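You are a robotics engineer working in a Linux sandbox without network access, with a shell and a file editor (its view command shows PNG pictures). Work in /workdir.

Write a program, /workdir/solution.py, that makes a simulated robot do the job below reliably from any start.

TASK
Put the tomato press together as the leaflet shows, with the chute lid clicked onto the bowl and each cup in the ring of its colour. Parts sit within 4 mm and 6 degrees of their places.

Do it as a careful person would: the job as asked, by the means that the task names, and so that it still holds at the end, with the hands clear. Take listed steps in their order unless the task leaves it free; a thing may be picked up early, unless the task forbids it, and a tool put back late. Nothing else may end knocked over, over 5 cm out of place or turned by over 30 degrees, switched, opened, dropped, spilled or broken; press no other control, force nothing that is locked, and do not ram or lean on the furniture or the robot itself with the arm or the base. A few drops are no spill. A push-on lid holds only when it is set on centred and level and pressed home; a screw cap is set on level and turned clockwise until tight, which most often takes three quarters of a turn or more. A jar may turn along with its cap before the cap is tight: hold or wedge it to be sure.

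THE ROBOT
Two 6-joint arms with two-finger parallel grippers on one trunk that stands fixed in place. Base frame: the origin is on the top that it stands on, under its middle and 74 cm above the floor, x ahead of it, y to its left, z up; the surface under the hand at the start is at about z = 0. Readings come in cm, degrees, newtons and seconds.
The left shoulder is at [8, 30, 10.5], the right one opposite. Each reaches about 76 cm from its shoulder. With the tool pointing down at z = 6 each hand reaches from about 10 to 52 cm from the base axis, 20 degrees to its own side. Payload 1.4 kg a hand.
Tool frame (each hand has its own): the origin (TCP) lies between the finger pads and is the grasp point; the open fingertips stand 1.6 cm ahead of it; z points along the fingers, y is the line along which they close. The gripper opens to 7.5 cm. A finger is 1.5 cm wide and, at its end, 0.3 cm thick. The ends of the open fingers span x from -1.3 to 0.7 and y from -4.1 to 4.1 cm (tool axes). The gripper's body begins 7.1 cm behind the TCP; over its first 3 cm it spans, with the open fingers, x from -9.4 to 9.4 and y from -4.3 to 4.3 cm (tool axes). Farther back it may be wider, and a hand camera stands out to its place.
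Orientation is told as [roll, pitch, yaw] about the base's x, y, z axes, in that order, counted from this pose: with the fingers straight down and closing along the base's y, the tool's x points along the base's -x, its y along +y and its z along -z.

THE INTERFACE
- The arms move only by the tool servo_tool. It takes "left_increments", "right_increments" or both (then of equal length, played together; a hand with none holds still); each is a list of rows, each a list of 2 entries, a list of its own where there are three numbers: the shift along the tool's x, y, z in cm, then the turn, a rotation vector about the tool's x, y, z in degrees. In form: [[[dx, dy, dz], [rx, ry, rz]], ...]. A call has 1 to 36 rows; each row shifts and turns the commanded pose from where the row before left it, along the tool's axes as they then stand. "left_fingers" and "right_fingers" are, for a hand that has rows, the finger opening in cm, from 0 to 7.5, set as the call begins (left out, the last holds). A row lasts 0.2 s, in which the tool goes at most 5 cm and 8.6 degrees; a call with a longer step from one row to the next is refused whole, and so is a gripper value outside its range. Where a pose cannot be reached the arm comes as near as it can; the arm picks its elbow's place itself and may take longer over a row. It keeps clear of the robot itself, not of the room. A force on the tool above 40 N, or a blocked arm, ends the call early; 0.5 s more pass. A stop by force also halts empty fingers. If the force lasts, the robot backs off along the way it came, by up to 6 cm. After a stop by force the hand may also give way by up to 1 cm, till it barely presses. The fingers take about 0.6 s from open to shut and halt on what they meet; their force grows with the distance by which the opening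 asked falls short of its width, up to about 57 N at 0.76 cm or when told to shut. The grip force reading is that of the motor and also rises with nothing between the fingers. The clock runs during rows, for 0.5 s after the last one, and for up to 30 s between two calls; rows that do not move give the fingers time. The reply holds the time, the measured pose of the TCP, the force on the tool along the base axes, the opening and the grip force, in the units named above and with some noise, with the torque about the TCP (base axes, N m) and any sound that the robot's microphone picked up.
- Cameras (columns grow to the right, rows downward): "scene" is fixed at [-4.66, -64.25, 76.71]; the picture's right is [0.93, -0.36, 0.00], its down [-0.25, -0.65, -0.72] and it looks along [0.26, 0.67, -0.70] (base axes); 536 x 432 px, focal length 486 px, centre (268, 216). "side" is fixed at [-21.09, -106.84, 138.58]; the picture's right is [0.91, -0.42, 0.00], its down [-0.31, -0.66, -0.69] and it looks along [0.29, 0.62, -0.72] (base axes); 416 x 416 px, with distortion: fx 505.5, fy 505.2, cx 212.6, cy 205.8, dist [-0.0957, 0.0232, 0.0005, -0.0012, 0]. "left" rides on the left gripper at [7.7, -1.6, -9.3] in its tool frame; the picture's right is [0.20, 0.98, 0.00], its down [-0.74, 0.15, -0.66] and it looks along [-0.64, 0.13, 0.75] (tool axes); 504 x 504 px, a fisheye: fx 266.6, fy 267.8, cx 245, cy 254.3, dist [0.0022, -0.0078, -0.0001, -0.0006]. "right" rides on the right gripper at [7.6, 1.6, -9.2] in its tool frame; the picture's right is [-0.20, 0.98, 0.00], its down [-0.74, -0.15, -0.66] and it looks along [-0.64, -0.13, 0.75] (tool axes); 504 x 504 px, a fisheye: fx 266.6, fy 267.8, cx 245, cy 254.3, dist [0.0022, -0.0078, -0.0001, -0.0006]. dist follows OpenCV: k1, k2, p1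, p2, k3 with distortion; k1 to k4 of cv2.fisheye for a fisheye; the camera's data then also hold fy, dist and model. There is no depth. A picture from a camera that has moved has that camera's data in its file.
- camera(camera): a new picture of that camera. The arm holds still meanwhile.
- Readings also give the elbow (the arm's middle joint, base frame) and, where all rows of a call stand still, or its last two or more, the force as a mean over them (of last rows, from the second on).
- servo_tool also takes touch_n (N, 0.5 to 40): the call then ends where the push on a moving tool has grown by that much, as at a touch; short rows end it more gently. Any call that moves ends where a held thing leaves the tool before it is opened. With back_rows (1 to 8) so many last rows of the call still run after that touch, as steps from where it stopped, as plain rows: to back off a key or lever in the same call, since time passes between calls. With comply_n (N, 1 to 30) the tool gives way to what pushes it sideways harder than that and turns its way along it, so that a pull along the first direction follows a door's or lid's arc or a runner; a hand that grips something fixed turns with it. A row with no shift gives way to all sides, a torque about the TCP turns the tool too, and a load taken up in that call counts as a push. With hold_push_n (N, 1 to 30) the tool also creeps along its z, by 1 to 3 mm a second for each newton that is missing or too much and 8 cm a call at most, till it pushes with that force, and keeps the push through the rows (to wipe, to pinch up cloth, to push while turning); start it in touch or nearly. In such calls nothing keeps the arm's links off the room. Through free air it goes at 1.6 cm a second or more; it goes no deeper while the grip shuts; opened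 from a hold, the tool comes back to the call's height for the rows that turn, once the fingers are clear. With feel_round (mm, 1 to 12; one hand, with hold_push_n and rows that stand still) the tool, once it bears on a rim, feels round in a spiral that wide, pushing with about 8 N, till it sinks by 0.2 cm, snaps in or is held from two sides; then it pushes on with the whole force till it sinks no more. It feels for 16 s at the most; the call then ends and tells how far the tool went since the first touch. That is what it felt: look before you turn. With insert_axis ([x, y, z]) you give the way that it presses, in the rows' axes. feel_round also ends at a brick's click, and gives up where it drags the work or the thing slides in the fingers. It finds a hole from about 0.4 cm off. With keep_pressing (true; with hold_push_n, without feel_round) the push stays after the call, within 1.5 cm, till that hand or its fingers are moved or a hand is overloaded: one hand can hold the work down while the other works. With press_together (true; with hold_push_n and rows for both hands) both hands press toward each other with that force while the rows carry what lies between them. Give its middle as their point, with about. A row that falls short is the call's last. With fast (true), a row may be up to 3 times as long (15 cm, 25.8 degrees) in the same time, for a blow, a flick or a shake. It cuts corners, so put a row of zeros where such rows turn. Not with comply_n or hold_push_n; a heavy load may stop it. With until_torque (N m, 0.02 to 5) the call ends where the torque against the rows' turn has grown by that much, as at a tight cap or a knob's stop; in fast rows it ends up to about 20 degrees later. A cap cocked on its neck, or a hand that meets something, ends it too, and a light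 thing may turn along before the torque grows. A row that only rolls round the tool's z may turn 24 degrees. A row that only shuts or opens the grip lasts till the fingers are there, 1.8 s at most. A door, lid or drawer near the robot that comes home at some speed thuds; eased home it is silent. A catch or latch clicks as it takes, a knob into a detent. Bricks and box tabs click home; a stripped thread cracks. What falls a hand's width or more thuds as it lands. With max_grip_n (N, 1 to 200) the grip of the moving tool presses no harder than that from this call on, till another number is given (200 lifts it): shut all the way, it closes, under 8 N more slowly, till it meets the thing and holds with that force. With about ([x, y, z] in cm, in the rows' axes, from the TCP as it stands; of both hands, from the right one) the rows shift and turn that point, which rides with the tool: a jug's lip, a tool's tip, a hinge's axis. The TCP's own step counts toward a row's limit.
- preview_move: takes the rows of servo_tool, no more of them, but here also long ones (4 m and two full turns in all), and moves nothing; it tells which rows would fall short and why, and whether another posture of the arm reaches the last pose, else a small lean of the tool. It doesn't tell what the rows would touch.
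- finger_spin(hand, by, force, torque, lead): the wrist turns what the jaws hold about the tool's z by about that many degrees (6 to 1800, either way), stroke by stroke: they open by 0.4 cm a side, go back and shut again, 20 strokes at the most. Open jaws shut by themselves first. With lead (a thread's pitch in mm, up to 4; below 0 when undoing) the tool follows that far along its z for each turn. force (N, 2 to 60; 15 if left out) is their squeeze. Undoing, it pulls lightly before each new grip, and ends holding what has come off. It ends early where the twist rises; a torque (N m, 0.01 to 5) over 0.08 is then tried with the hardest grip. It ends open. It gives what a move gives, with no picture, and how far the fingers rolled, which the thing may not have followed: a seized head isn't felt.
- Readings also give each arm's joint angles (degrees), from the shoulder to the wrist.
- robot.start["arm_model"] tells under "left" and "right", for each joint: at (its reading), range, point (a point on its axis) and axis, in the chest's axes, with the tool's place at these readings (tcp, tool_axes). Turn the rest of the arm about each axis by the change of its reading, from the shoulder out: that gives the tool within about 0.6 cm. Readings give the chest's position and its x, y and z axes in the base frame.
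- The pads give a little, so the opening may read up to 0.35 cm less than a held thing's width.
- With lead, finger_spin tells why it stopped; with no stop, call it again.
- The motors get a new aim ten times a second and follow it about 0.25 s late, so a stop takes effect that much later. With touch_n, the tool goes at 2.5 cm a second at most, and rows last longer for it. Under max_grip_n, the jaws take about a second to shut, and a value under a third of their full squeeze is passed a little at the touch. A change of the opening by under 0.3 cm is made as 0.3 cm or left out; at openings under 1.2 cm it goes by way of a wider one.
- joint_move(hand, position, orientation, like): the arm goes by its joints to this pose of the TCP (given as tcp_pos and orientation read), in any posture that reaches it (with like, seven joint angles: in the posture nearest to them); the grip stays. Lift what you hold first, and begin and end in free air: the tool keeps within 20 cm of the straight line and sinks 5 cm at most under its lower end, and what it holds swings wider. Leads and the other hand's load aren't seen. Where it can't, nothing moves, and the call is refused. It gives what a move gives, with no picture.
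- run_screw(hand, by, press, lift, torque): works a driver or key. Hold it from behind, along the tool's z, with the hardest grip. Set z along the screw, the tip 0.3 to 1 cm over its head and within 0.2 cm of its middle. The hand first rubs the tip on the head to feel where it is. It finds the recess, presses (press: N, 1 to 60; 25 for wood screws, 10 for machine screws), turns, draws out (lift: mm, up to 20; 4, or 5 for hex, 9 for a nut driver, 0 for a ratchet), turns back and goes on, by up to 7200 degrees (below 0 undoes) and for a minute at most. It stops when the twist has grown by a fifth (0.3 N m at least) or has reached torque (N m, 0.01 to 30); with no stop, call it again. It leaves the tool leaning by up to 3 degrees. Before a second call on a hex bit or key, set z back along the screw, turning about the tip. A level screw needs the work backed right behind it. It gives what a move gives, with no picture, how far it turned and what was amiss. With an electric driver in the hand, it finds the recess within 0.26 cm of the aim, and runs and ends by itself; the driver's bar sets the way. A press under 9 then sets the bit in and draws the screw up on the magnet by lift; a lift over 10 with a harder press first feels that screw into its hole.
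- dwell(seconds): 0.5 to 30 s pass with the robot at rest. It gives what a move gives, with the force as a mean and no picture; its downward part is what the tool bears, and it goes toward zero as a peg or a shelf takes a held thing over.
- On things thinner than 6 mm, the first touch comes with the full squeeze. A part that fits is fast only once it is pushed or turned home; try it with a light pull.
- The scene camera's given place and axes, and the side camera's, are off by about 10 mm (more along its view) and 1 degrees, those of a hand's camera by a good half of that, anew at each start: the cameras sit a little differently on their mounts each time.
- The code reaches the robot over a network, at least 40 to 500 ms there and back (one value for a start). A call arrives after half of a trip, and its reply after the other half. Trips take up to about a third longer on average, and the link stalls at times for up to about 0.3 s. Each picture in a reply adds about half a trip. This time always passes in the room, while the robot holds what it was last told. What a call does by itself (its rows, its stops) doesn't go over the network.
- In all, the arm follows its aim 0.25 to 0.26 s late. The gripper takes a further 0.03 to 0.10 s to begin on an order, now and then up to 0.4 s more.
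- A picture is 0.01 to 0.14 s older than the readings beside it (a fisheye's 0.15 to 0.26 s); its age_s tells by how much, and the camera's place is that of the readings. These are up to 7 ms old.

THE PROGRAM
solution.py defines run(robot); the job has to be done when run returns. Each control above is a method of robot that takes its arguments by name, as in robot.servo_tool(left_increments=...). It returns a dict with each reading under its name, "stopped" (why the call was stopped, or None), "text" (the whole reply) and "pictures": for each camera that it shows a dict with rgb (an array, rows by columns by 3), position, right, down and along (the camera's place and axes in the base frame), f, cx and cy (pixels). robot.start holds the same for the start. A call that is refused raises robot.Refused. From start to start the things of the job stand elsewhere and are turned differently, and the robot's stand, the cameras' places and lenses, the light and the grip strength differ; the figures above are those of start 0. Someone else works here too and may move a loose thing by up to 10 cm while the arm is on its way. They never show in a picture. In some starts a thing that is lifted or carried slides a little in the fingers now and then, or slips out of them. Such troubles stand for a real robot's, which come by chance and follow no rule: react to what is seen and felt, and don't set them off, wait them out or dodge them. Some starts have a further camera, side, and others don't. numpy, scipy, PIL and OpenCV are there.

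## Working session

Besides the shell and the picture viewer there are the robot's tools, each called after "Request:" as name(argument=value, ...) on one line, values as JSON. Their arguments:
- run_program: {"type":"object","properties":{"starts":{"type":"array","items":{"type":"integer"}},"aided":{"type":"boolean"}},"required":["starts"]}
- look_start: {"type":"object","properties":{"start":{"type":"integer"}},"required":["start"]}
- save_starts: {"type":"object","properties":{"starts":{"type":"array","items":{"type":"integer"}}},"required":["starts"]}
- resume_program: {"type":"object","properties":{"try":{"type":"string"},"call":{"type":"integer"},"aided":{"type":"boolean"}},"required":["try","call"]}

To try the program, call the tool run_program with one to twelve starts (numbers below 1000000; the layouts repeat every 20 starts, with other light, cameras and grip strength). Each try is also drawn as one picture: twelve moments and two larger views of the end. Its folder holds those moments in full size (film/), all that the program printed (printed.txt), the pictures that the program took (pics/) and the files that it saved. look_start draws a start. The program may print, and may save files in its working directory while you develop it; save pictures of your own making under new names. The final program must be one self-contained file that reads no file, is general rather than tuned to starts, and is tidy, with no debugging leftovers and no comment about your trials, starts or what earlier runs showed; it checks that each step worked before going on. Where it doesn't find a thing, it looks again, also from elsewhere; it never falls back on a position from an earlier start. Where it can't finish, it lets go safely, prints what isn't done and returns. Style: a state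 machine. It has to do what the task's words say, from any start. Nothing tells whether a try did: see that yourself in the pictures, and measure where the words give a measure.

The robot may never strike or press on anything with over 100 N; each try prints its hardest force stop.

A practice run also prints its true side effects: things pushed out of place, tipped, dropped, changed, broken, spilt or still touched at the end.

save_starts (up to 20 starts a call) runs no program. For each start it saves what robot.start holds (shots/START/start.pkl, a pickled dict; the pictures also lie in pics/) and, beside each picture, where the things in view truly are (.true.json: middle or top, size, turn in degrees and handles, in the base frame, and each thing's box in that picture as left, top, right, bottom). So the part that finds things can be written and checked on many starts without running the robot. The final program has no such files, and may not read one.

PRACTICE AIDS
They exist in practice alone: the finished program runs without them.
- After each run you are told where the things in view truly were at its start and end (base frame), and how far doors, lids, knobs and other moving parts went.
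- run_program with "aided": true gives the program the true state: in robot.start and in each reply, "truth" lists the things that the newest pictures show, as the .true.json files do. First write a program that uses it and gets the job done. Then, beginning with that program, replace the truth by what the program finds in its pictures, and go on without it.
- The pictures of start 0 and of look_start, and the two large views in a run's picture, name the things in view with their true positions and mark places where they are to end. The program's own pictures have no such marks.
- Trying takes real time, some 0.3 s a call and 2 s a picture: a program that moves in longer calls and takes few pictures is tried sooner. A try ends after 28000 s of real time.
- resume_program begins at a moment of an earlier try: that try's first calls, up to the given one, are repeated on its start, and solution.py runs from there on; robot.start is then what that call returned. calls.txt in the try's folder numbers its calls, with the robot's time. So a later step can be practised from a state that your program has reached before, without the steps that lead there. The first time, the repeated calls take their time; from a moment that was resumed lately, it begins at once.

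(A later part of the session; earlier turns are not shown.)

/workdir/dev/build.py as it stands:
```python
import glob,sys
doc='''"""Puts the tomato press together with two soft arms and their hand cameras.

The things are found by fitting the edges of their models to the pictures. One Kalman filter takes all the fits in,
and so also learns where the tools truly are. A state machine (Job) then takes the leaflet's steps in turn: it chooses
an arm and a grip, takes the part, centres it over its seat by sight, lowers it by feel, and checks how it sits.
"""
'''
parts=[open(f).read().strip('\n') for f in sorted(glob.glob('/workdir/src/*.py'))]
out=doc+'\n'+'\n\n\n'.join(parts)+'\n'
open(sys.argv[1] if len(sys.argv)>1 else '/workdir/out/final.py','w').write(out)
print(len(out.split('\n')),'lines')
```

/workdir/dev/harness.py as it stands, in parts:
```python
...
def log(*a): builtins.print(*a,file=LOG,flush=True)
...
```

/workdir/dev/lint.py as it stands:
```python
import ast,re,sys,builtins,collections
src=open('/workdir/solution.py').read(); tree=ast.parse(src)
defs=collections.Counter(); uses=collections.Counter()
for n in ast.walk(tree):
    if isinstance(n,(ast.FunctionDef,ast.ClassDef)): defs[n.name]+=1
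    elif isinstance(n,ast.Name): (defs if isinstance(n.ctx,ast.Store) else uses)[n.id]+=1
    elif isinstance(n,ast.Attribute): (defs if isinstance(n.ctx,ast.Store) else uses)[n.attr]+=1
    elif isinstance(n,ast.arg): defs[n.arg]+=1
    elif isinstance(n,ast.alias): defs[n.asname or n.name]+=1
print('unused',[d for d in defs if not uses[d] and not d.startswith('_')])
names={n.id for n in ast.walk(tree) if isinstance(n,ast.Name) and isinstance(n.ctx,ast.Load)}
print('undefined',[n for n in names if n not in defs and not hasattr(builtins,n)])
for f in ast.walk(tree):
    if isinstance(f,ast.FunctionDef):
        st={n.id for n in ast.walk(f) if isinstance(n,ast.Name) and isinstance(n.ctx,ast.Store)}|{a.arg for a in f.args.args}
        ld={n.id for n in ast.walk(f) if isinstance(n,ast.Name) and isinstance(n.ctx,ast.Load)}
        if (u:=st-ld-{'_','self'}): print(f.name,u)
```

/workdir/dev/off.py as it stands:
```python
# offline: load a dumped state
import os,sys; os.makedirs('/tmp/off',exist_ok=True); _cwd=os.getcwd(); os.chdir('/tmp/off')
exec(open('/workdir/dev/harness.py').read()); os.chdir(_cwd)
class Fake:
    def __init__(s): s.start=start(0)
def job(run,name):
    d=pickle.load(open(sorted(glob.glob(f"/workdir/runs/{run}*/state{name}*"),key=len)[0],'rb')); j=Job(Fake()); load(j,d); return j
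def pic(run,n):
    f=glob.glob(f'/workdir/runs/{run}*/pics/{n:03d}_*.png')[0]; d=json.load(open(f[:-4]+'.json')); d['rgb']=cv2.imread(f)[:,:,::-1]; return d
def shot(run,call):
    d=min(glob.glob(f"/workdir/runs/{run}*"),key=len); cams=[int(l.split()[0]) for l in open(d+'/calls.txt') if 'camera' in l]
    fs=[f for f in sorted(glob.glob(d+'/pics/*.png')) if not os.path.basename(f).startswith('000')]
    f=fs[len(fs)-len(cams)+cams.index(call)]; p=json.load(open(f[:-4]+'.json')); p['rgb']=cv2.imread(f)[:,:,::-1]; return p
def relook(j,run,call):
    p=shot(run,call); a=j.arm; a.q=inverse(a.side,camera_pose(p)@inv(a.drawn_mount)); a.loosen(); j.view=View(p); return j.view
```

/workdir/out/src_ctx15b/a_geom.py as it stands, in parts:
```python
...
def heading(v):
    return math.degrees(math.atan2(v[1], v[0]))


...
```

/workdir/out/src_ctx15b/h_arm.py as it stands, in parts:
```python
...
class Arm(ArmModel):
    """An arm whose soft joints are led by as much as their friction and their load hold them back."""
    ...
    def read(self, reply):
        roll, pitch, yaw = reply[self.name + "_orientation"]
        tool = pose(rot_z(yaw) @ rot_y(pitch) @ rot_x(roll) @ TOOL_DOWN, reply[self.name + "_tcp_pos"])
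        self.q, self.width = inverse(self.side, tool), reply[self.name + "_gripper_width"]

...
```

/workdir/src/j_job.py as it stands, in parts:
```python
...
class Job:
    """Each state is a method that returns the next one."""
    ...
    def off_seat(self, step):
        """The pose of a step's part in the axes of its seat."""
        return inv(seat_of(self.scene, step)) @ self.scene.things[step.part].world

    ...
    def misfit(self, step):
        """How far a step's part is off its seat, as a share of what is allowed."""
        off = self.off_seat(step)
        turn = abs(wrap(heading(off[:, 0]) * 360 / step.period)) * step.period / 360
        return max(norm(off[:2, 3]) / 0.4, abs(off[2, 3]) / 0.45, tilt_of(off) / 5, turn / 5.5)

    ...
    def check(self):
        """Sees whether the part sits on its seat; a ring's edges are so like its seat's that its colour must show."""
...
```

```bash
cd /workdir && export OMP_NUM_THREADS=1 OPENBLAS_NUM_THREADS=1 && cat > dev/z6.py <<'E'
exec(open('/workdir/dev/off.py').read())
import builtins,re
P=builtins.print; os.chdir('/tmp/off')
Arm.look=lambda s: ST['v']
Job.look_better=lambda *a: 'BETTER'
for d in sorted(glob.glob(f'/workdir/runs/{sys.argv[1]}_start*')):
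    run=os.path.basename(d)
    for n in re.findall(r'check #(\d+) cage',open(d+'/log.txt').read()):
        n=int(n); j=job(run,f'{n:03d}_check'); ST['v']=relook(j,run,n+1)
        cage=j.part; step=j.step; r=j.check()
        P(run,r.__name__,'yaw',round((heading(j.off_seat(step)[:,0])+30)%60-30,1),'misfit',round(j.misfit(step),2),flush=True)
E
timeout 200 python dev/z6.py 053 > /tmp/a.txt 2>&1 & timeout 200 python dev/z6.py 055 > /tmp/b.txt 2>&1; wait; cat /tmp/a.txt /tmp/b.txt
```

```text
053_start141 tick_off yaw 0.4 misfit 0.17
053_start142 tick_off yaw -0.2 misfit 0.15
053_start143 tick_off yaw -0.2 misfit 0.27
053_start144 tick_off yaw -1.0 misfit 0.28
053_start145 tick_off yaw 0.1 misfit 0.31
053_start146 tick_off yaw 0.2 misfit 0.32
053_start147 tick_off yaw 0.1 misfit 0.06
053_start148 tick_off yaw 0.1 misfit 0.19
053_start149 tick_off yaw 0.2 misfit 0.12
053_start150 tick_off yaw -0.2 misfit 0.28
053_start151 tick_off yaw -0.1 misfit 0.31
053_start152 tick_off yaw -0.3 misfit 0.14
055_start185 tick_off yaw -0.3 misfit 0.26
055_start186 tick_off yaw 0.8 misfit 0.26
055_start187 tick_off yaw -0.6 misfit 0.16
055_start188 tick_off yaw -0.8 misfit 0.3
055_start189 tick_off yaw 0.4 misfit 0.08
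055_start190 tick_off yaw 0.3 misfit 0.31
055_start191 tick_off yaw 0.4 misfit 0.21
055_start192 tick_off yaw 0.3 misfit 0.15
055_start193 tick_off yaw 0.1 misfit 0.1
055_start194 tick_off yaw -0.2 misfit 0.11
055_start195 tick_off yaw -0.7 misfit 0.24
055_start196 tick_off yaw -0.2 misfit 0.11
```

```bash
cd /workdir && export OMP_NUM_THREADS=1 OPENBLAS_NUM_THREADS=1 && python dev/build.py /workdir/solution.py && cp solution.py out/cand18.py && python dev/lint.py; diff out/cand17.py solution.py; awk 'length>120' solution.py | wc -l; ls runs | grep -E "start(201|203|205|226|228|212|213|135|216|217|138|219)$" | wc -l
```

```text
2403 lines
unused []
undefined ['refusal', 'why']
2316a2317,2318
>         if step.brinks or step.in_place:
>             self.scene.doubt(part, TURNED)
0
0
```

Request:
run_program(starts=[201,203,205,226,228,212,213,135,216,217,138,219])

```text
start 201: the program ran to its end; ended at 637 s after 267 calls; force stops 0; side effects: none; picture: runs/059_start201/film.png
truly, at the start (base frame, cm): tomato press base middle [33.2, 8.8, 7.5], turned -86.0 degrees; green skin cup middle [29.0, -13.0, 3.9], turned -136.0 degrees; red sauce cup middle [27.8, -24.3, 3.9], turned -86.0 degrees; press bowl middle [35.0, 46.7, 3.5], turned -83.0 degrees; shaft seal middle [25.7, 26.6, 1.0], turned -17.0 degrees; wiper cage middle [36.2, 29.5, 3.6], turned -164.0 degrees; sieve basket middle [20.0, 46.5, 4.2], turned -83.0 degrees; press auger middle [18.1, -31.3, 3.7], turned 160.0 degrees; feed funnel middle [47.3, -34.6, 2.2], turned -105.0 degrees; tomato pusher middle [21.2, 36.2, 4.4], turned -83.0 degrees; chute lid middle [42.6, -15.8, 4.7], turned -86.0 degrees; white drying tray middle [36.4, -23.7, 0.6], turned -86.0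 degrees; green drying tray middle [29.8, 38.8, 0.6], turned -83.0 degrees; press leaflet middle [60.1, 9.8, 13.3], turned -90.0 degrees
truly, at the end (base frame, cm): tomato press base middle [33.2, 8.8, 7.5], turned -86.0 degrees; green skin cup middle [26.4, 14.2, 4.0], turned -124.0 degrees; red sauce cup middle [27.3, 2.7, 4.0], turned -96.0 degrees; press bowl middle [35.7, 8.9, 13.1], turned -86.0 degrees; shaft seal middle [36.2, 8.9, 11.1], turned 65.0 degrees; wiper cage middle [36.1, 8.9, 13.7], turned -145.0 degrees; sieve basket middle [36.0, 9.0, 14.3], turned 139.0 degrees; press auger middle [36.2, 9.0, 15.6], turned -145.0 degrees; feed funnel middle [36.2, 8.8, 24.5], turned -9.0 degrees; tomato pusher middle [36.1, 8.8, 23.7], turned -119.0 degrees; chute lid middle [36.2, 8.9, 19.7], turned -67.0 degrees; white drying tray middle [36.4, -23.7, 0.6], turned -86.0 degrees; green drying tray middle [29.8, 38.8, 0.6], turned -83.0 degrees
auger: no grip takes it from where it is to its seat
The press is put together.

start 203: the program ran to its end; ended at 670 s after 253 calls; force stops 0; side effects: none; picture: runs/059_start203/film.png
truly, at the start (base frame, cm): tomato press base middle [33.2, 18.8, 7.5], turned -86.0 degrees; green skin cup middle [27.1, -4.9, 3.9], turned -84.0 degrees; red sauce cup middle [27.9, -18.0, 3.9], turned 29.0 degrees; press bowl middle [38.2, 55.5, 3.5], turned -88.0 degrees; shaft seal middle [20.3, 35.6, 1.0], turned -45.0 degrees; wiper cage middle [36.0, 40.2, 3.6], turned -84.0 degrees; sieve basket middle [23.2, 56.6, 4.2], turned -88.0 degrees; press auger middle [11.2, -17.2, 3.7], turned 180.0 degrees; feed funnel middle [44.9, -24.0, 2.2], turned 172.0 degrees; tomato pusher middle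 [23.5, 46.3, 4.4], turned -88.0 degrees; chute lid middle [42.6, -6.0, 4.7], turned -84.0 degrees; white drying tray middle [36.5, -14.0, 0.6], turned -84.0 degrees; press leaflet middle [59.8, 22.6, 13.3], turned -90.0 degrees; green drying tray middle [32.3, 48.1, 0.6], turned -88.0 degrees
truly, at the end (base frame, cm): tomato press base middle [33.2, 18.8, 7.5], turned -86.0 degrees; green skin cup middle [26.5, 24.0, 4.0], turned -82.0 degrees; red sauce cup middle [27.3, 12.7, 4.0], turned 30.0 degrees; press bowl middle [35.7, 19.0, 13.1], turned -87.0 degrees; shaft seal middle [36.1, 19.0, 11.1], turned -135.0 degrees; wiper cage middle [36.1, 19.1, 13.7], turned -146.0 degrees; sieve basket middle [36.1, 19.1, 14.3], turned -160.0 degrees; press auger middle [36.2, 19.1, 15.6], turned -87.0 degrees; feed funnel middle [36.1, 19.1, 24.5], turned -177.0 degrees; tomato pusher middle [36.1, 19.2, 23.7], turned 131.0 degrees; chute lid middle [36.1, 19.0, 19.7], turned -65.0 degrees; green drying tray middle [32.3, 48.1, 0.6], turned -88.0 degrees; white drying tray middle [36.5, -14.0, 0.6], turned -84.0 degrees; press leaflet middle [59.8, 22.6, 13.3], turned -90.0 degrees
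seal: no grip takes it from where it is to its seat
The press is put together.

start 205: the program ran to its end; ended at 620 s after 258 calls; force stops 0; side effects: none; picture: runs/059_start205/film.png
truly, at the start (base frame, cm): tomato press base middle [32.3, 14.0, 7.5], turned -86.0 degrees; green skin cup middle [24.0, -11.4, 3.9], turned 67.0 degrees; red sauce cup middle [31.8, -29.9, 3.9], turned -170.0 degrees; press bowl middle [37.6, 50.9, 3.5], turned -86.0 degrees; shaft seal middle [22.1, 34.8, 1.0], turned -175.0 degrees; wiper cage middle [39.4, 35.4, 3.6], turned -86.0 degrees; sieve basket middle [22.6, 51.5, 4.2], turned -86.0 degrees; press auger middle [16.4, -24.1, 3.7], turned 120.0 degrees; feed funnel middle [47.4, -27.6, 2.2], turned -85.0 degrees; tomato pusher middle [23.2, 41.2, 4.4], turned -86.0 degrees; chute lid middle [41.4, -9.6, 4.7], turned -84.0 degrees; white drying tray middle [35.3, -17.6, 0.6], turned -84.0 degrees; green drying tray middle [31.9, 43.3, 0.6], turned -86.0 degrees; press leaflet middle [60.5, 16.1, 13.3], turned -91.0 degrees
truly, at the end (base frame, cm): tomato press base middle [32.3, 14.0, 7.5], turned -86.0 degrees; green skin cup middle [25.6, 19.2, 4.0], turned 81.0 degrees; red sauce cup middle [26.4, 7.9, 4.0], turned -139.0 degrees; press bowl middle [34.9, 14.1, 13.1], turned -86.0 degrees; shaft seal middle [35.3, 14.2, 11.1], turned 50.0 degrees; wiper cage middle [35.3, 14.1, 13.7], turned -145.0 degrees; sieve basket middle [35.2, 14.2, 14.3], turned 179.0 degrees; press auger middle [35.3, 14.2, 15.6], turned -147.0 degrees; feed funnel middle [35.3, 14.1, 24.5], turned -2.0 degrees; tomato pusher middle [35.4, 14.1, 23.7], turned 130.0 degrees; chute lid middle [35.3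, 14.1, 19.7], turned -68.0 degrees; green drying tray middle [31.9, 43.3, 0.6], turned -86.0 degrees; white drying tray middle [35.3, -17.6, 0.6], turned -84.0 degrees; press leaflet middle [60.5, 16.1, 13.3], turned -91.0 degrees
seal: no grip takes it from where it is to its seat
seal: the arm was stopped: stopped in row 1 (left hand): the held thing left the tool; the commanded pose is now the measured one
sieve: it isn't where it was
The press is put together.

start 226: the program ran to its end; ended at 568 s after 224 calls; force stops 0; side effects: none; picture: runs/059_start226/film.png
truly, at the start (base frame, cm): tomato press base middle [32.5, 18.6, 7.5], turned -88.0 degrees; green skin cup middle [26.5, -1.2, 3.9], turned -86.0 degrees; red sauce cup middle [27.7, -19.9, 3.9], turned -116.0 degrees; press bowl middle [37.6, 55.9, 3.5], turned -86.0 degrees; shaft seal middle [29.8, 43.4, 1.0], turned -175.0 degrees; wiper cage middle [39.4, 40.4, 3.6], turned -86.0 degrees; sieve basket middle [22.6, 56.5, 4.2], turned -86.0 degrees; press auger middle [6.9, -10.8, 3.7], turned 139.0 degrees; feed funnel middle [41.9, -22.4, 2.2], turned -157.0 degrees; tomato pusher middle [23.2, 46.2, 4.4], turned -86.0 degrees; chute lid middle [41.9, -2.8, 4.7], turned -86.0 degrees; green drying tray middle [31.9, 48.3, 0.6], turned -86.0 degrees; white drying tray middle [35.6, -10.6, 0.6], turned -86.0 degrees
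truly, at the end (base frame, cm): tomato press base middle [32.5, 18.6, 7.5], turned -88.0 degrees; green skin cup middle [25.9, 24.1, 4.0], turned -76.0 degrees; red sauce cup middle [26.3, 12.7, 4.0], turned -127.0 degrees; press bowl middle [35.1, 18.8, 13.1], turned -89.0 degrees; shaft seal middle [35.5, 18.8, 11.1], turned 168.0 degrees; wiper cage middle [35.6, 18.7, 13.7], turned -149.0 degrees; sieve basket middle [35.6, 18.7, 14.3], turned -166.0 degrees; press auger middle [35.5, 18.8, 15.6], turned -148.0 degrees; feed funnel middle [35.5, 18.8, 24.5], turned -128.0 degrees; tomato pusher middle [35.6, 18.9, 23.7], turned 140.0 degrees; chute lid middle [35.5, 18.8, 19.7], turned -61.0 degrees; green drying tray middle [31.9, 48.3, 0.6], turned -86.0 degrees; white drying tray middle [35.6, -10.6, 0.6], turned -86.0 degrees; press leaflet middle [60.4, 20.5, 13.3], turned -86.0 degrees
The press is put together.

start 228: the program ran to its end; ended at 652 s after 233 calls; force stops 0; side effects: none; picture: runs/059_start228/film.png
truly, at the start (base frame, cm): tomato press base middle [33.2, 18.8, 7.5], turned -86.0 degrees; green skin cup middle [25.9, -7.4, 3.9], turned 85.0 degrees; red sauce cup middle [30.6, -19.0, 3.9], turned 130.0 degrees; press bowl middle [35.8, 56.2, 3.5], turned -92.0 degrees; shaft seal middle [19.0, 40.7, 1.0], turned -38.0 degrees; wiper cage middle [36.2, 40.6, 3.6], turned -92.0 degrees; sieve basket middle [19.4, 60.5, 4.2], turned -51.0 degrees; press auger middle [10.6, -11.3, 3.7], turned -142.0 degrees; feed funnel middle [46.0, -21.7, 2.2], turned 152.0 degrees; tomato pusher middle [20.6, 47.8, 4.4], turned -92.0 degrees; chute lid middle [39.2, -4.6, 4.7], turned 149.0 degrees; press leaflet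 middle [59.8, 26.9, 13.3], turned -87.0 degrees; white drying tray middle [35.6, -10.6, 0.6], turned -86.0 degrees; green drying tray middle [29.4, 49.2, 0.6], turned -92.0 degrees
truly, at the end (base frame, cm): tomato press base middle [33.2, 18.8, 7.5], turned -86.0 degrees; green skin cup middle [26.5, 24.1, 4.0], turned 95.0 degrees; red sauce cup middle [27.2, 12.7, 4.0], turned 143.0 degrees; press bowl middle [35.9, 19.0, 13.1], turned -87.0 degrees; shaft seal middle [36.3, 19.0, 11.1], turned -7.0 degrees; wiper cage middle [36.4, 19.1, 13.7], turned -146.0 degrees; sieve basket middle [36.3, 19.0, 14.3], turned -138.0 degrees; press auger middle [36.2, 19.1, 15.6], turned -86.0 degrees; feed funnel middle [36.3, 19.1, 24.5], turned 159.0 degrees; tomato pusher middle [36.3, 19.1, 23.7], turned 121.0 degrees; chute lid middle [36.3, 19.0, 19.7], turned 170.0 degrees; green drying tray middle [29.4, 49.2, 0.6], turned -92.0 degrees; press leaflet middle [59.8, 26.9, 13.3], turned -87.0 degrees; white drying tray middle [35.6, -10.6, 0.6], turned -86.0 degrees
The press is put together.

start 212: the program ran to its end; ended at 674 s after 246 calls; force stops 0; side effects: none; picture: runs/059_start212/film.png
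truly, at the start (base frame, cm): tomato press base middle [27.0, 18.9, 7.5], turned -87.0 degrees; green skin cup middle [29.2, -3.6, 3.9], turned -137.0 degrees; red sauce cup middle [31.8, -15.5, 3.9], turned -77.0 degrees; press bowl middle [37.6, 55.9, 3.5], turned -86.0 degrees; shaft seal middle [23.9, 40.0, 1.0], turned 170.0 degrees; wiper cage middle [35.4, 40.8, 3.6], turned -23.0 degrees; sieve basket middle [22.6, 56.5, 4.2], turned -86.0 degrees; press auger middle [29.5, -24.5, 4.1], turned -82.0 degrees; feed funnel middle [46.2, -23.6, 2.2], turned -5.0 degrees; tomato pusher middle [21.1, 47.5, 4.4], turned -78.0 degrees; chute lid middle [42.6, -7.3, 4.7], turned 5.0 degrees; white drying tray middle [36.6, -13.4, 0.6], turned -82.0 degrees; press leaflet middle [60.4, 20.6, 13.3], turned -86.0 degrees; green drying tray middle [31.9, 48.3, 0.6], turned -86.0 degrees
truly, at the end (base frame, cm): tomato press base middle [27.0, 18.9, 7.5], turned -87.0 degrees; green skin cup middle [20.3, 24.4, 4.0], turned -145.0 degrees; red sauce cup middle [20.9, 13.0, 4.0], turned -70.0 degrees; press bowl middle [29.5, 19.0, 13.1], turned -86.0 degrees; shaft seal middle [30.0, 19.1, 11.1], turned 66.0 degrees; wiper cage middle [29.9, 19.0, 13.7], turned -26.0 degrees; sieve basket middle [29.9, 19.3, 14.3], turned 180.0 degrees; press auger middle [30.0, 19.0, 15.6], turned -87.0 degrees; feed funnel middle [29.8, 19.0, 24.5], turned 107.0 degrees; tomato pusher middle [29.8, 19.0, 23.7], turned 136.0 degrees; chute lid middle [29.9, 19.0, 19.7], turned 5.0 degrees; green drying tray middle [31.9, 48.3, 0.6], turned -86.0 degrees; white drying tray middle [36.6, -13.4, 0.6], turned -82.0 degrees; press leaflet middle [60.4, 20.6, 13.3], turned -86.0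 degrees
cage: it isn't where it was
The press is put together.

start 213: the program ran to its end; ended at 607 s after 249 calls; force stops 0; side effects: none; picture: runs/059_start213/film.png
truly, at the start (base frame, cm): tomato press base middle [32.0, 8.5, 7.5], turned -87.0 degrees; green skin cup middle [24.1, -13.2, 3.9], turned -81.0 degrees; red sauce cup middle [25.7, -23.1, 3.9], turned -81.0 degrees; press bowl middle [36.4, 48.3, 3.5], turned -87.0 degrees; shaft seal middle [22.4, 30.3, 1.0], turned -87.0 degrees; wiper cage middle [33.2, 30.8, 3.6], turned -123.0 degrees; sieve basket middle [21.0, 52.0, 4.2], turned -2.0 degrees; press auger middle [25.1, -35.5, 4.1], turned -171.0 degrees; feed funnel middle [38.6, -28.3, 2.2], turned -65.0 degrees; tomato pusher middle [20.3, 37.6, 4.4], turned 137.0 degrees; chute lid middle [39.7, -13.4, 4.7], turned -81.0 degrees; white drying tray middle [34.1, -21.8, 0.6], turned -81.0 degrees; green drying tray middle [30.7, 40.8, 0.6], turned -87.0 degrees; press leaflet middle [60.1, 15.8, 13.3], turned -90.0 degrees
truly, at the end (base frame, cm): tomato press base middle [32.0, 8.5, 7.5], turned -87.0 degrees; green skin cup middle [25.3, 13.9, 4.0], turned -68.0 degrees; red sauce cup middle [25.8, 2.5, 4.0], turned -102.0 degrees; press bowl middle [34.5, 8.5, 13.1], turned -88.0 degrees; shaft seal middle [35.0, 8.6, 11.1], turned -33.0 degrees; wiper cage middle [35.1, 8.5, 13.7], turned -87.0 degrees; sieve basket middle [35.1, 8.8, 14.3], turned -135.0 degrees; press auger middle [35.0, 8.6, 15.6], turned 149.0 degrees; feed funnel middle [34.9, 8.6, 24.5], turned -58.0 degrees; tomato pusher middle [35.0, 8.6, 23.7], turned 12.0 degrees; chute lid middle [35.0, 8.6, 19.7], turned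 -73.0 degrees; white drying tray middle [34.1, -21.8, 0.6], turned -81.0 degrees; green drying tray middle [30.7, 40.8, 0.6], turned -87.0 degrees; press leaflet middle [60.1, 15.8, 13.3], turned -90.0 degrees
seal: the arm was stopped: stopped in row 1 (left hand): the held thing left the tool; the commanded pose is now the measured one
auger: it isn't where it was
The press is put together.

start 135: the program ran to its end; ended at 524 s after 234 calls; force stops 0; side effects: none; picture: runs/059_start135/film.png
truly, at the start (base frame, cm): tomato press base middle [33.2, 18.8, 7.5], turned -86.0 degrees; green skin cup middle [25.7, -1.4, 3.9], turned -141.0 degrees; red sauce cup middle [17.9, -15.3, 3.5], turned 68.0 degrees; press bowl middle [37.2, 57.0, 3.5], turned -86.0 degrees; shaft seal middle [23.4, 36.0, 1.0], turned -50.0 degrees; wiper cage middle [41.2, 40.6, 3.6], turned 173.0 degrees; sieve basket middle [22.1, 57.6, 4.2], turned -86.0 degrees; press auger middle [28.7, -16.2, 4.1], turned 75.0 degrees; feed funnel middle [40.0, -21.2, 2.2], turned -92.0 degrees; tomato pusher middle [24.6, 46.7, 4.4], turned -84.0 degrees; chute lid middle [42.5, -3.4, 4.7], turned -82.0 degrees; white drying tray middle [36.8, -11.7, 0.6], turned -82.0 degrees; press leaflet middle [60.4, 20.5, 13.3], turned -86.0 degrees; green drying tray middle [31.5, 49.4, 0.6], turned -86.0 degrees
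truly, at the end (base frame, cm): tomato press base middle [33.2, 18.8, 7.5], turned -86.0 degrees; green skin cup middle [26.4, 24.0, 4.0], turned -137.0 degrees; red sauce cup middle [27.3, 12.7, 4.0], turned 153.0 degrees; press bowl middle [35.9, 19.0, 13.1], turned -87.0 degrees; shaft seal middle [36.2, 19.0, 11.1], turned -5.0 degrees; wiper cage middle [36.4, 19.0, 13.7], turned 154.0 degrees; sieve basket middle [36.1, 19.0, 14.3], turned -167.0 degrees; press auger middle [36.2, 19.1, 15.6], turned 94.0 degrees; feed funnel middle [36.2, 19.0, 24.5], turned -70.0 degrees; tomato pusher middle [36.3, 19.1, 23.7], turned 145.0 degrees; chute lid middle [36.3, 19.0, 19.7], turned -65.0 degrees; green drying tray middle [31.5, 49.4, 0.6], turned -86.0 degrees; press leaflet middle [60.4, 20.5, 13.3], turned -86.0 degrees; white drying tray middle [36.8, -11.7, 0.6], turned -82.0 degrees
The press is put together.

start 216: the program ran to its end; ended at 556 s after 232 calls; force stops 0; side effects: none; picture: runs/059_start216/film.png
truly, at the start (base frame, cm): tomato press base middle [38.2, -26.2, 7.5], turned -86.0 degrees; green skin cup middle [35.3, -46.2, 3.9], turned 172.0 degrees; red sauce cup middle [12.5, -56.9, 3.5], turned 176.0 degrees; press bowl middle [43.1, 13.3, 3.6], turned -131.0 degrees; shaft seal middle [35.1, -8.8, 1.0], turned 90.0 degrees; wiper cage middle [44.4, -4.6, 3.6], turned -86.0 degrees; sieve basket middle [27.6, 11.5, 4.2], turned -86.0 degrees; press auger middle [33.2, -69.3, 4.1], turned -10.0 degrees; feed funnel middle [45.0, -66.0, 2.2], turned 86.0 degrees; tomato pusher middle [27.9, -8.7, 4.4], turned 48.0 degrees; chute lid middle [47.5, -48.7, 4.7], turned -85.0 degrees; green drying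 tray middle [36.9, 3.3, 0.6], turned -86.0 degrees; white drying tray middle [41.4, -56.7, 0.6], turned -85.0 degrees
truly, at the end (base frame, cm): tomato press base middle [38.2, -26.2, 7.5], turned -86.0 degrees; green skin cup middle [31.5, -20.9, 4.0], turned -156.0 degrees; red sauce cup middle [32.1, -32.3, 4.0], turned -77.0 degrees; press bowl middle [40.8, -26.0, 13.1], turned -87.0 degrees; shaft seal middle [41.2, -26.0, 11.1], turned 128.0 degrees; wiper cage middle [41.3, -26.0, 13.7], turned -87.0 degrees; sieve basket middle [41.1, -26.0, 14.3], turned -138.0 degrees; press auger middle [41.2, -26.0, 15.6], turned 34.0 degrees; feed funnel middle [41.3, -26.0, 24.5], turned 139.0 degrees; tomato pusher middle [41.4, -25.9, 23.7], turned 64.0 degrees; chute lid middle [41.3, -26.0, 19.7], turned -61.0 degrees; white drying tray middle [41.4, -56.7, 0.6], turned -85.0 degrees; green drying tray middle [36.9, 3.3, 0.6], turned -86.0 degrees; press leaflet middle [65.2, -25.9, 13.3], turned -90.0 degrees
auger: it isn't where it was
The press is put together.

start 217: the program ran to its end; ended at 659 s after 285 calls; force stops 0; side effects: none; picture: runs/059_start217/film.png
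truly, at the start (base frame, cm): tomato press base middle [35.4, 13.9, 7.5], turned -89.0 degrees; green skin cup middle [26.0, -4.6, 3.9], turned 27.0 degrees; red sauce cup middle [26.5, -22.7, 3.9], turned 179.0 degrees; press bowl middle [37.9, 52.4, 3.5], turned -84.0 degrees; shaft seal middle [28.6, 30.3, 1.0], turned -107.0 degrees; wiper cage middle [39.4, 35.4, 3.6], turned -86.0 degrees; sieve basket middle [20.8, 53.7, 4.2], turned -26.0 degrees; press auger middle [17.5, -20.9, 3.7], turned -87.0 degrees; feed funnel middle [41.2, -24.2, 2.2], turned -137.0 degrees; tomato pusher middle [23.2, 41.2, 4.4], turned -86.0 degrees; chute lid middle [41.9, -7.8, 4.7], turned -86.0 degrees; white drying tray middle [35.6, -15.6, 0.6], turned -86.0 degrees; green drying tray middle [31.9, 43.3, 0.6], turned -86.0 degrees; press leaflet middle [60.6, 16.1, 13.3], turned -87.0 degrees
truly, at the end (base frame, cm): tomato press base middle [35.4, 13.9, 7.5], turned -89.0 degrees; green skin cup middle [28.8, 19.5, 4.0], turned 41.0 degrees; red sauce cup middle [29.2, 8.1, 4.0], turned 170.0 degrees; press bowl middle [37.9, 13.9, 13.1], turned -87.0 degrees; shaft seal middle [38.4, 14.0, 11.1], turned 35.0 degrees; wiper cage middle [38.5, 13.9, 13.7], turned -147.0 degrees; sieve basket middle [38.4, 13.9, 14.3], turned -157.0 degrees; press auger middle [38.5, 14.0, 15.6], turned -28.0 degrees; feed funnel middle [38.3, 14.0, 24.5], turned -113.0 degrees; tomato pusher middle [38.3, 14.0, 23.7], turned 140.0 degrees; chute lid middle [38.4, 13.9, 19.7], turned -74.0 degrees; green drying tray middle [31.9, 43.3, 0.6], turned -86.0 degrees; white drying tray middle [35.6, -15.6, 0.6], turned -86.0 degrees; press leaflet middle [60.6, 16.1, 13.3], turned -87.0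 degrees
seal: it isn't plainly seen on its seat
seal: the arm was stopped: stopped in row 9 (left hand): the held thing left the tool; the commanded pose is now the measured one
seal: as it is held, it can't be set on its seat
The press is put together.

start 138: the program ran to its end; ended at 593 s after 241 calls; force stops 0; side effects: none; picture: runs/059_start138/film.png
truly, at the start (base frame, cm): tomato press base middle [33.3, 18.6, 7.5], turned -87.0 degrees; green skin cup middle [26.9, -1.4, 3.9], turned -104.0 degrees; red sauce cup middle [27.0, -13.2, 3.9], turned -85.0 degrees; press bowl middle [35.3, 55.8, 3.5], turned -8.0 degrees; shaft seal middle [22.2, 38.0, 1.0], turned -88.0 degrees; wiper cage middle [32.8, 39.8, 3.6], turned 101.0 degrees; sieve basket middle [21.6, 56.8, 4.2], turned -88.0 degrees; press auger middle [8.7, -9.0, 3.7], turned -107.0 degrees; feed funnel middle [40.9, -23.1, 2.2], turned -162.0 degrees; tomato pusher middle [21.9, 46.4, 4.4], turned -88.0 degrees; chute lid middle [41.6, -4.4, 4.7], turned -85.0 degrees; green drying tray middle [30.7, 48.3, 0.6], turned -88.0 degrees; white drying tray middle [35.5, -12.4, 0.6], turned -85.0 degrees
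truly, at the end (base frame, cm): tomato press base middle [33.3, 18.6, 7.5], turned -87.0 degrees; green skin cup middle [26.6, 23.9, 4.0], turned -100.0 degrees; red sauce cup middle [27.2, 12.5, 4.0], turned -60.0 degrees; press bowl middle [35.9, 18.6, 13.1], turned -87.0 degrees; shaft seal middle [36.2, 18.7, 11.1], turned -49.0 degrees; wiper cage middle [36.3, 18.6, 13.7], turned 94.0 degrees; sieve basket middle [36.2, 18.9, 14.3], turned 163.0 degrees; press auger middle [36.3, 18.6, 15.6], turned -27.0 degrees; feed funnel middle [36.2, 18.7, 24.5], turned -140.0 degrees; tomato pusher middle [36.3, 18.7, 23.7], turned 133.0 degrees; chute lid middle [36.3, 18.6, 19.7], turned -65.0 degrees; green drying tray middle [30.7, 48.3, 0.6], turned -88.0 degrees; white drying tray middle [35.5, -12.4, 0.6], turned -85.0 degrees; press leaflet middle [58.6, 30.6, 13.3], turned -87.0 degrees
red cup: it isn't where it was
red cup: it slid in the fingers
The press is put together.

start 219: the program ran to its end; ended at 660 s after 258 calls; force stops 0; side effects: none; picture: runs/059_start219/film.png
truly, at the start (base frame, cm): tomato press base middle [33.2, 8.8, 7.5], turned -86.0 degrees; green skin cup middle [26.2, -15.4, 3.9], turned -83.0 degrees; red sauce cup middle [30.4, -30.6, 3.9], turned 72.0 degrees; press bowl middle [37.6, 45.9, 3.5], turned -86.0 degrees; shaft seal middle [28.4, 25.3, 1.0], turned -175.0 degrees; wiper cage middle [39.4, 30.4, 3.6], turned -86.0 degrees; sieve basket middle [21.3, 49.1, 4.2], turned -111.0 degrees; press auger middle [16.2, -27.7, 3.7], turned -110.0 degrees; feed funnel middle [43.6, -31.1, 2.2], turned -83.0 degrees; tomato pusher middle [23.2, 36.2, 4.4], turned -86.0 degrees; chute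 lid middle [41.7, -16.0, 4.7], turned -83.0 degrees; white drying tray middle [35.9, -24.2, 0.6], turned -83.0 degrees; green drying tray middle [31.9, 38.3, 0.6], turned -86.0 degrees; press leaflet middle [59.3, 8.9, 13.3], turned -90.0 degrees
truly, at the end (base frame, cm): tomato press base middle [33.2, 8.8, 7.5], turned -86.0 degrees; green skin cup middle [26.6, 14.2, 4.0], turned -72.0 degrees; red sauce cup middle [27.2, 2.8, 4.0], turned 85.0 degrees; press bowl middle [35.8, 9.1, 13.1], turned -87.0 degrees; shaft seal middle [36.2, 9.0, 11.1], turned -116.0 degrees; wiper cage middle [36.2, 9.0, 13.7], turned -147.0 degrees; sieve basket middle [36.2, 9.0, 14.3], turned 119.0 degrees; press auger middle [36.3, 9.0, 15.6], turned -146.0 degrees; feed funnel middle [36.2, 9.1, 24.5], turned -80.0 degrees; tomato pusher middle [36.2, 9.1, 23.7], turned -120.0 degrees; chute lid middle [36.2, 9.1, 19.7], turned -65.0 degrees; white drying tray middle [35.9, -24.2, 0.6], turned -83.0 degrees; green drying tray middle [31.9, 38.3, 0.6], turned -86.0 degrees
auger: no grip takes it from where it is to its seat
The press is put together.
```

```bash
cd /workdir && cmp solution.py runs/059_start219/solution.py && echo "delivered file is the tested one"
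```

```text
delivered file is the tested one
```

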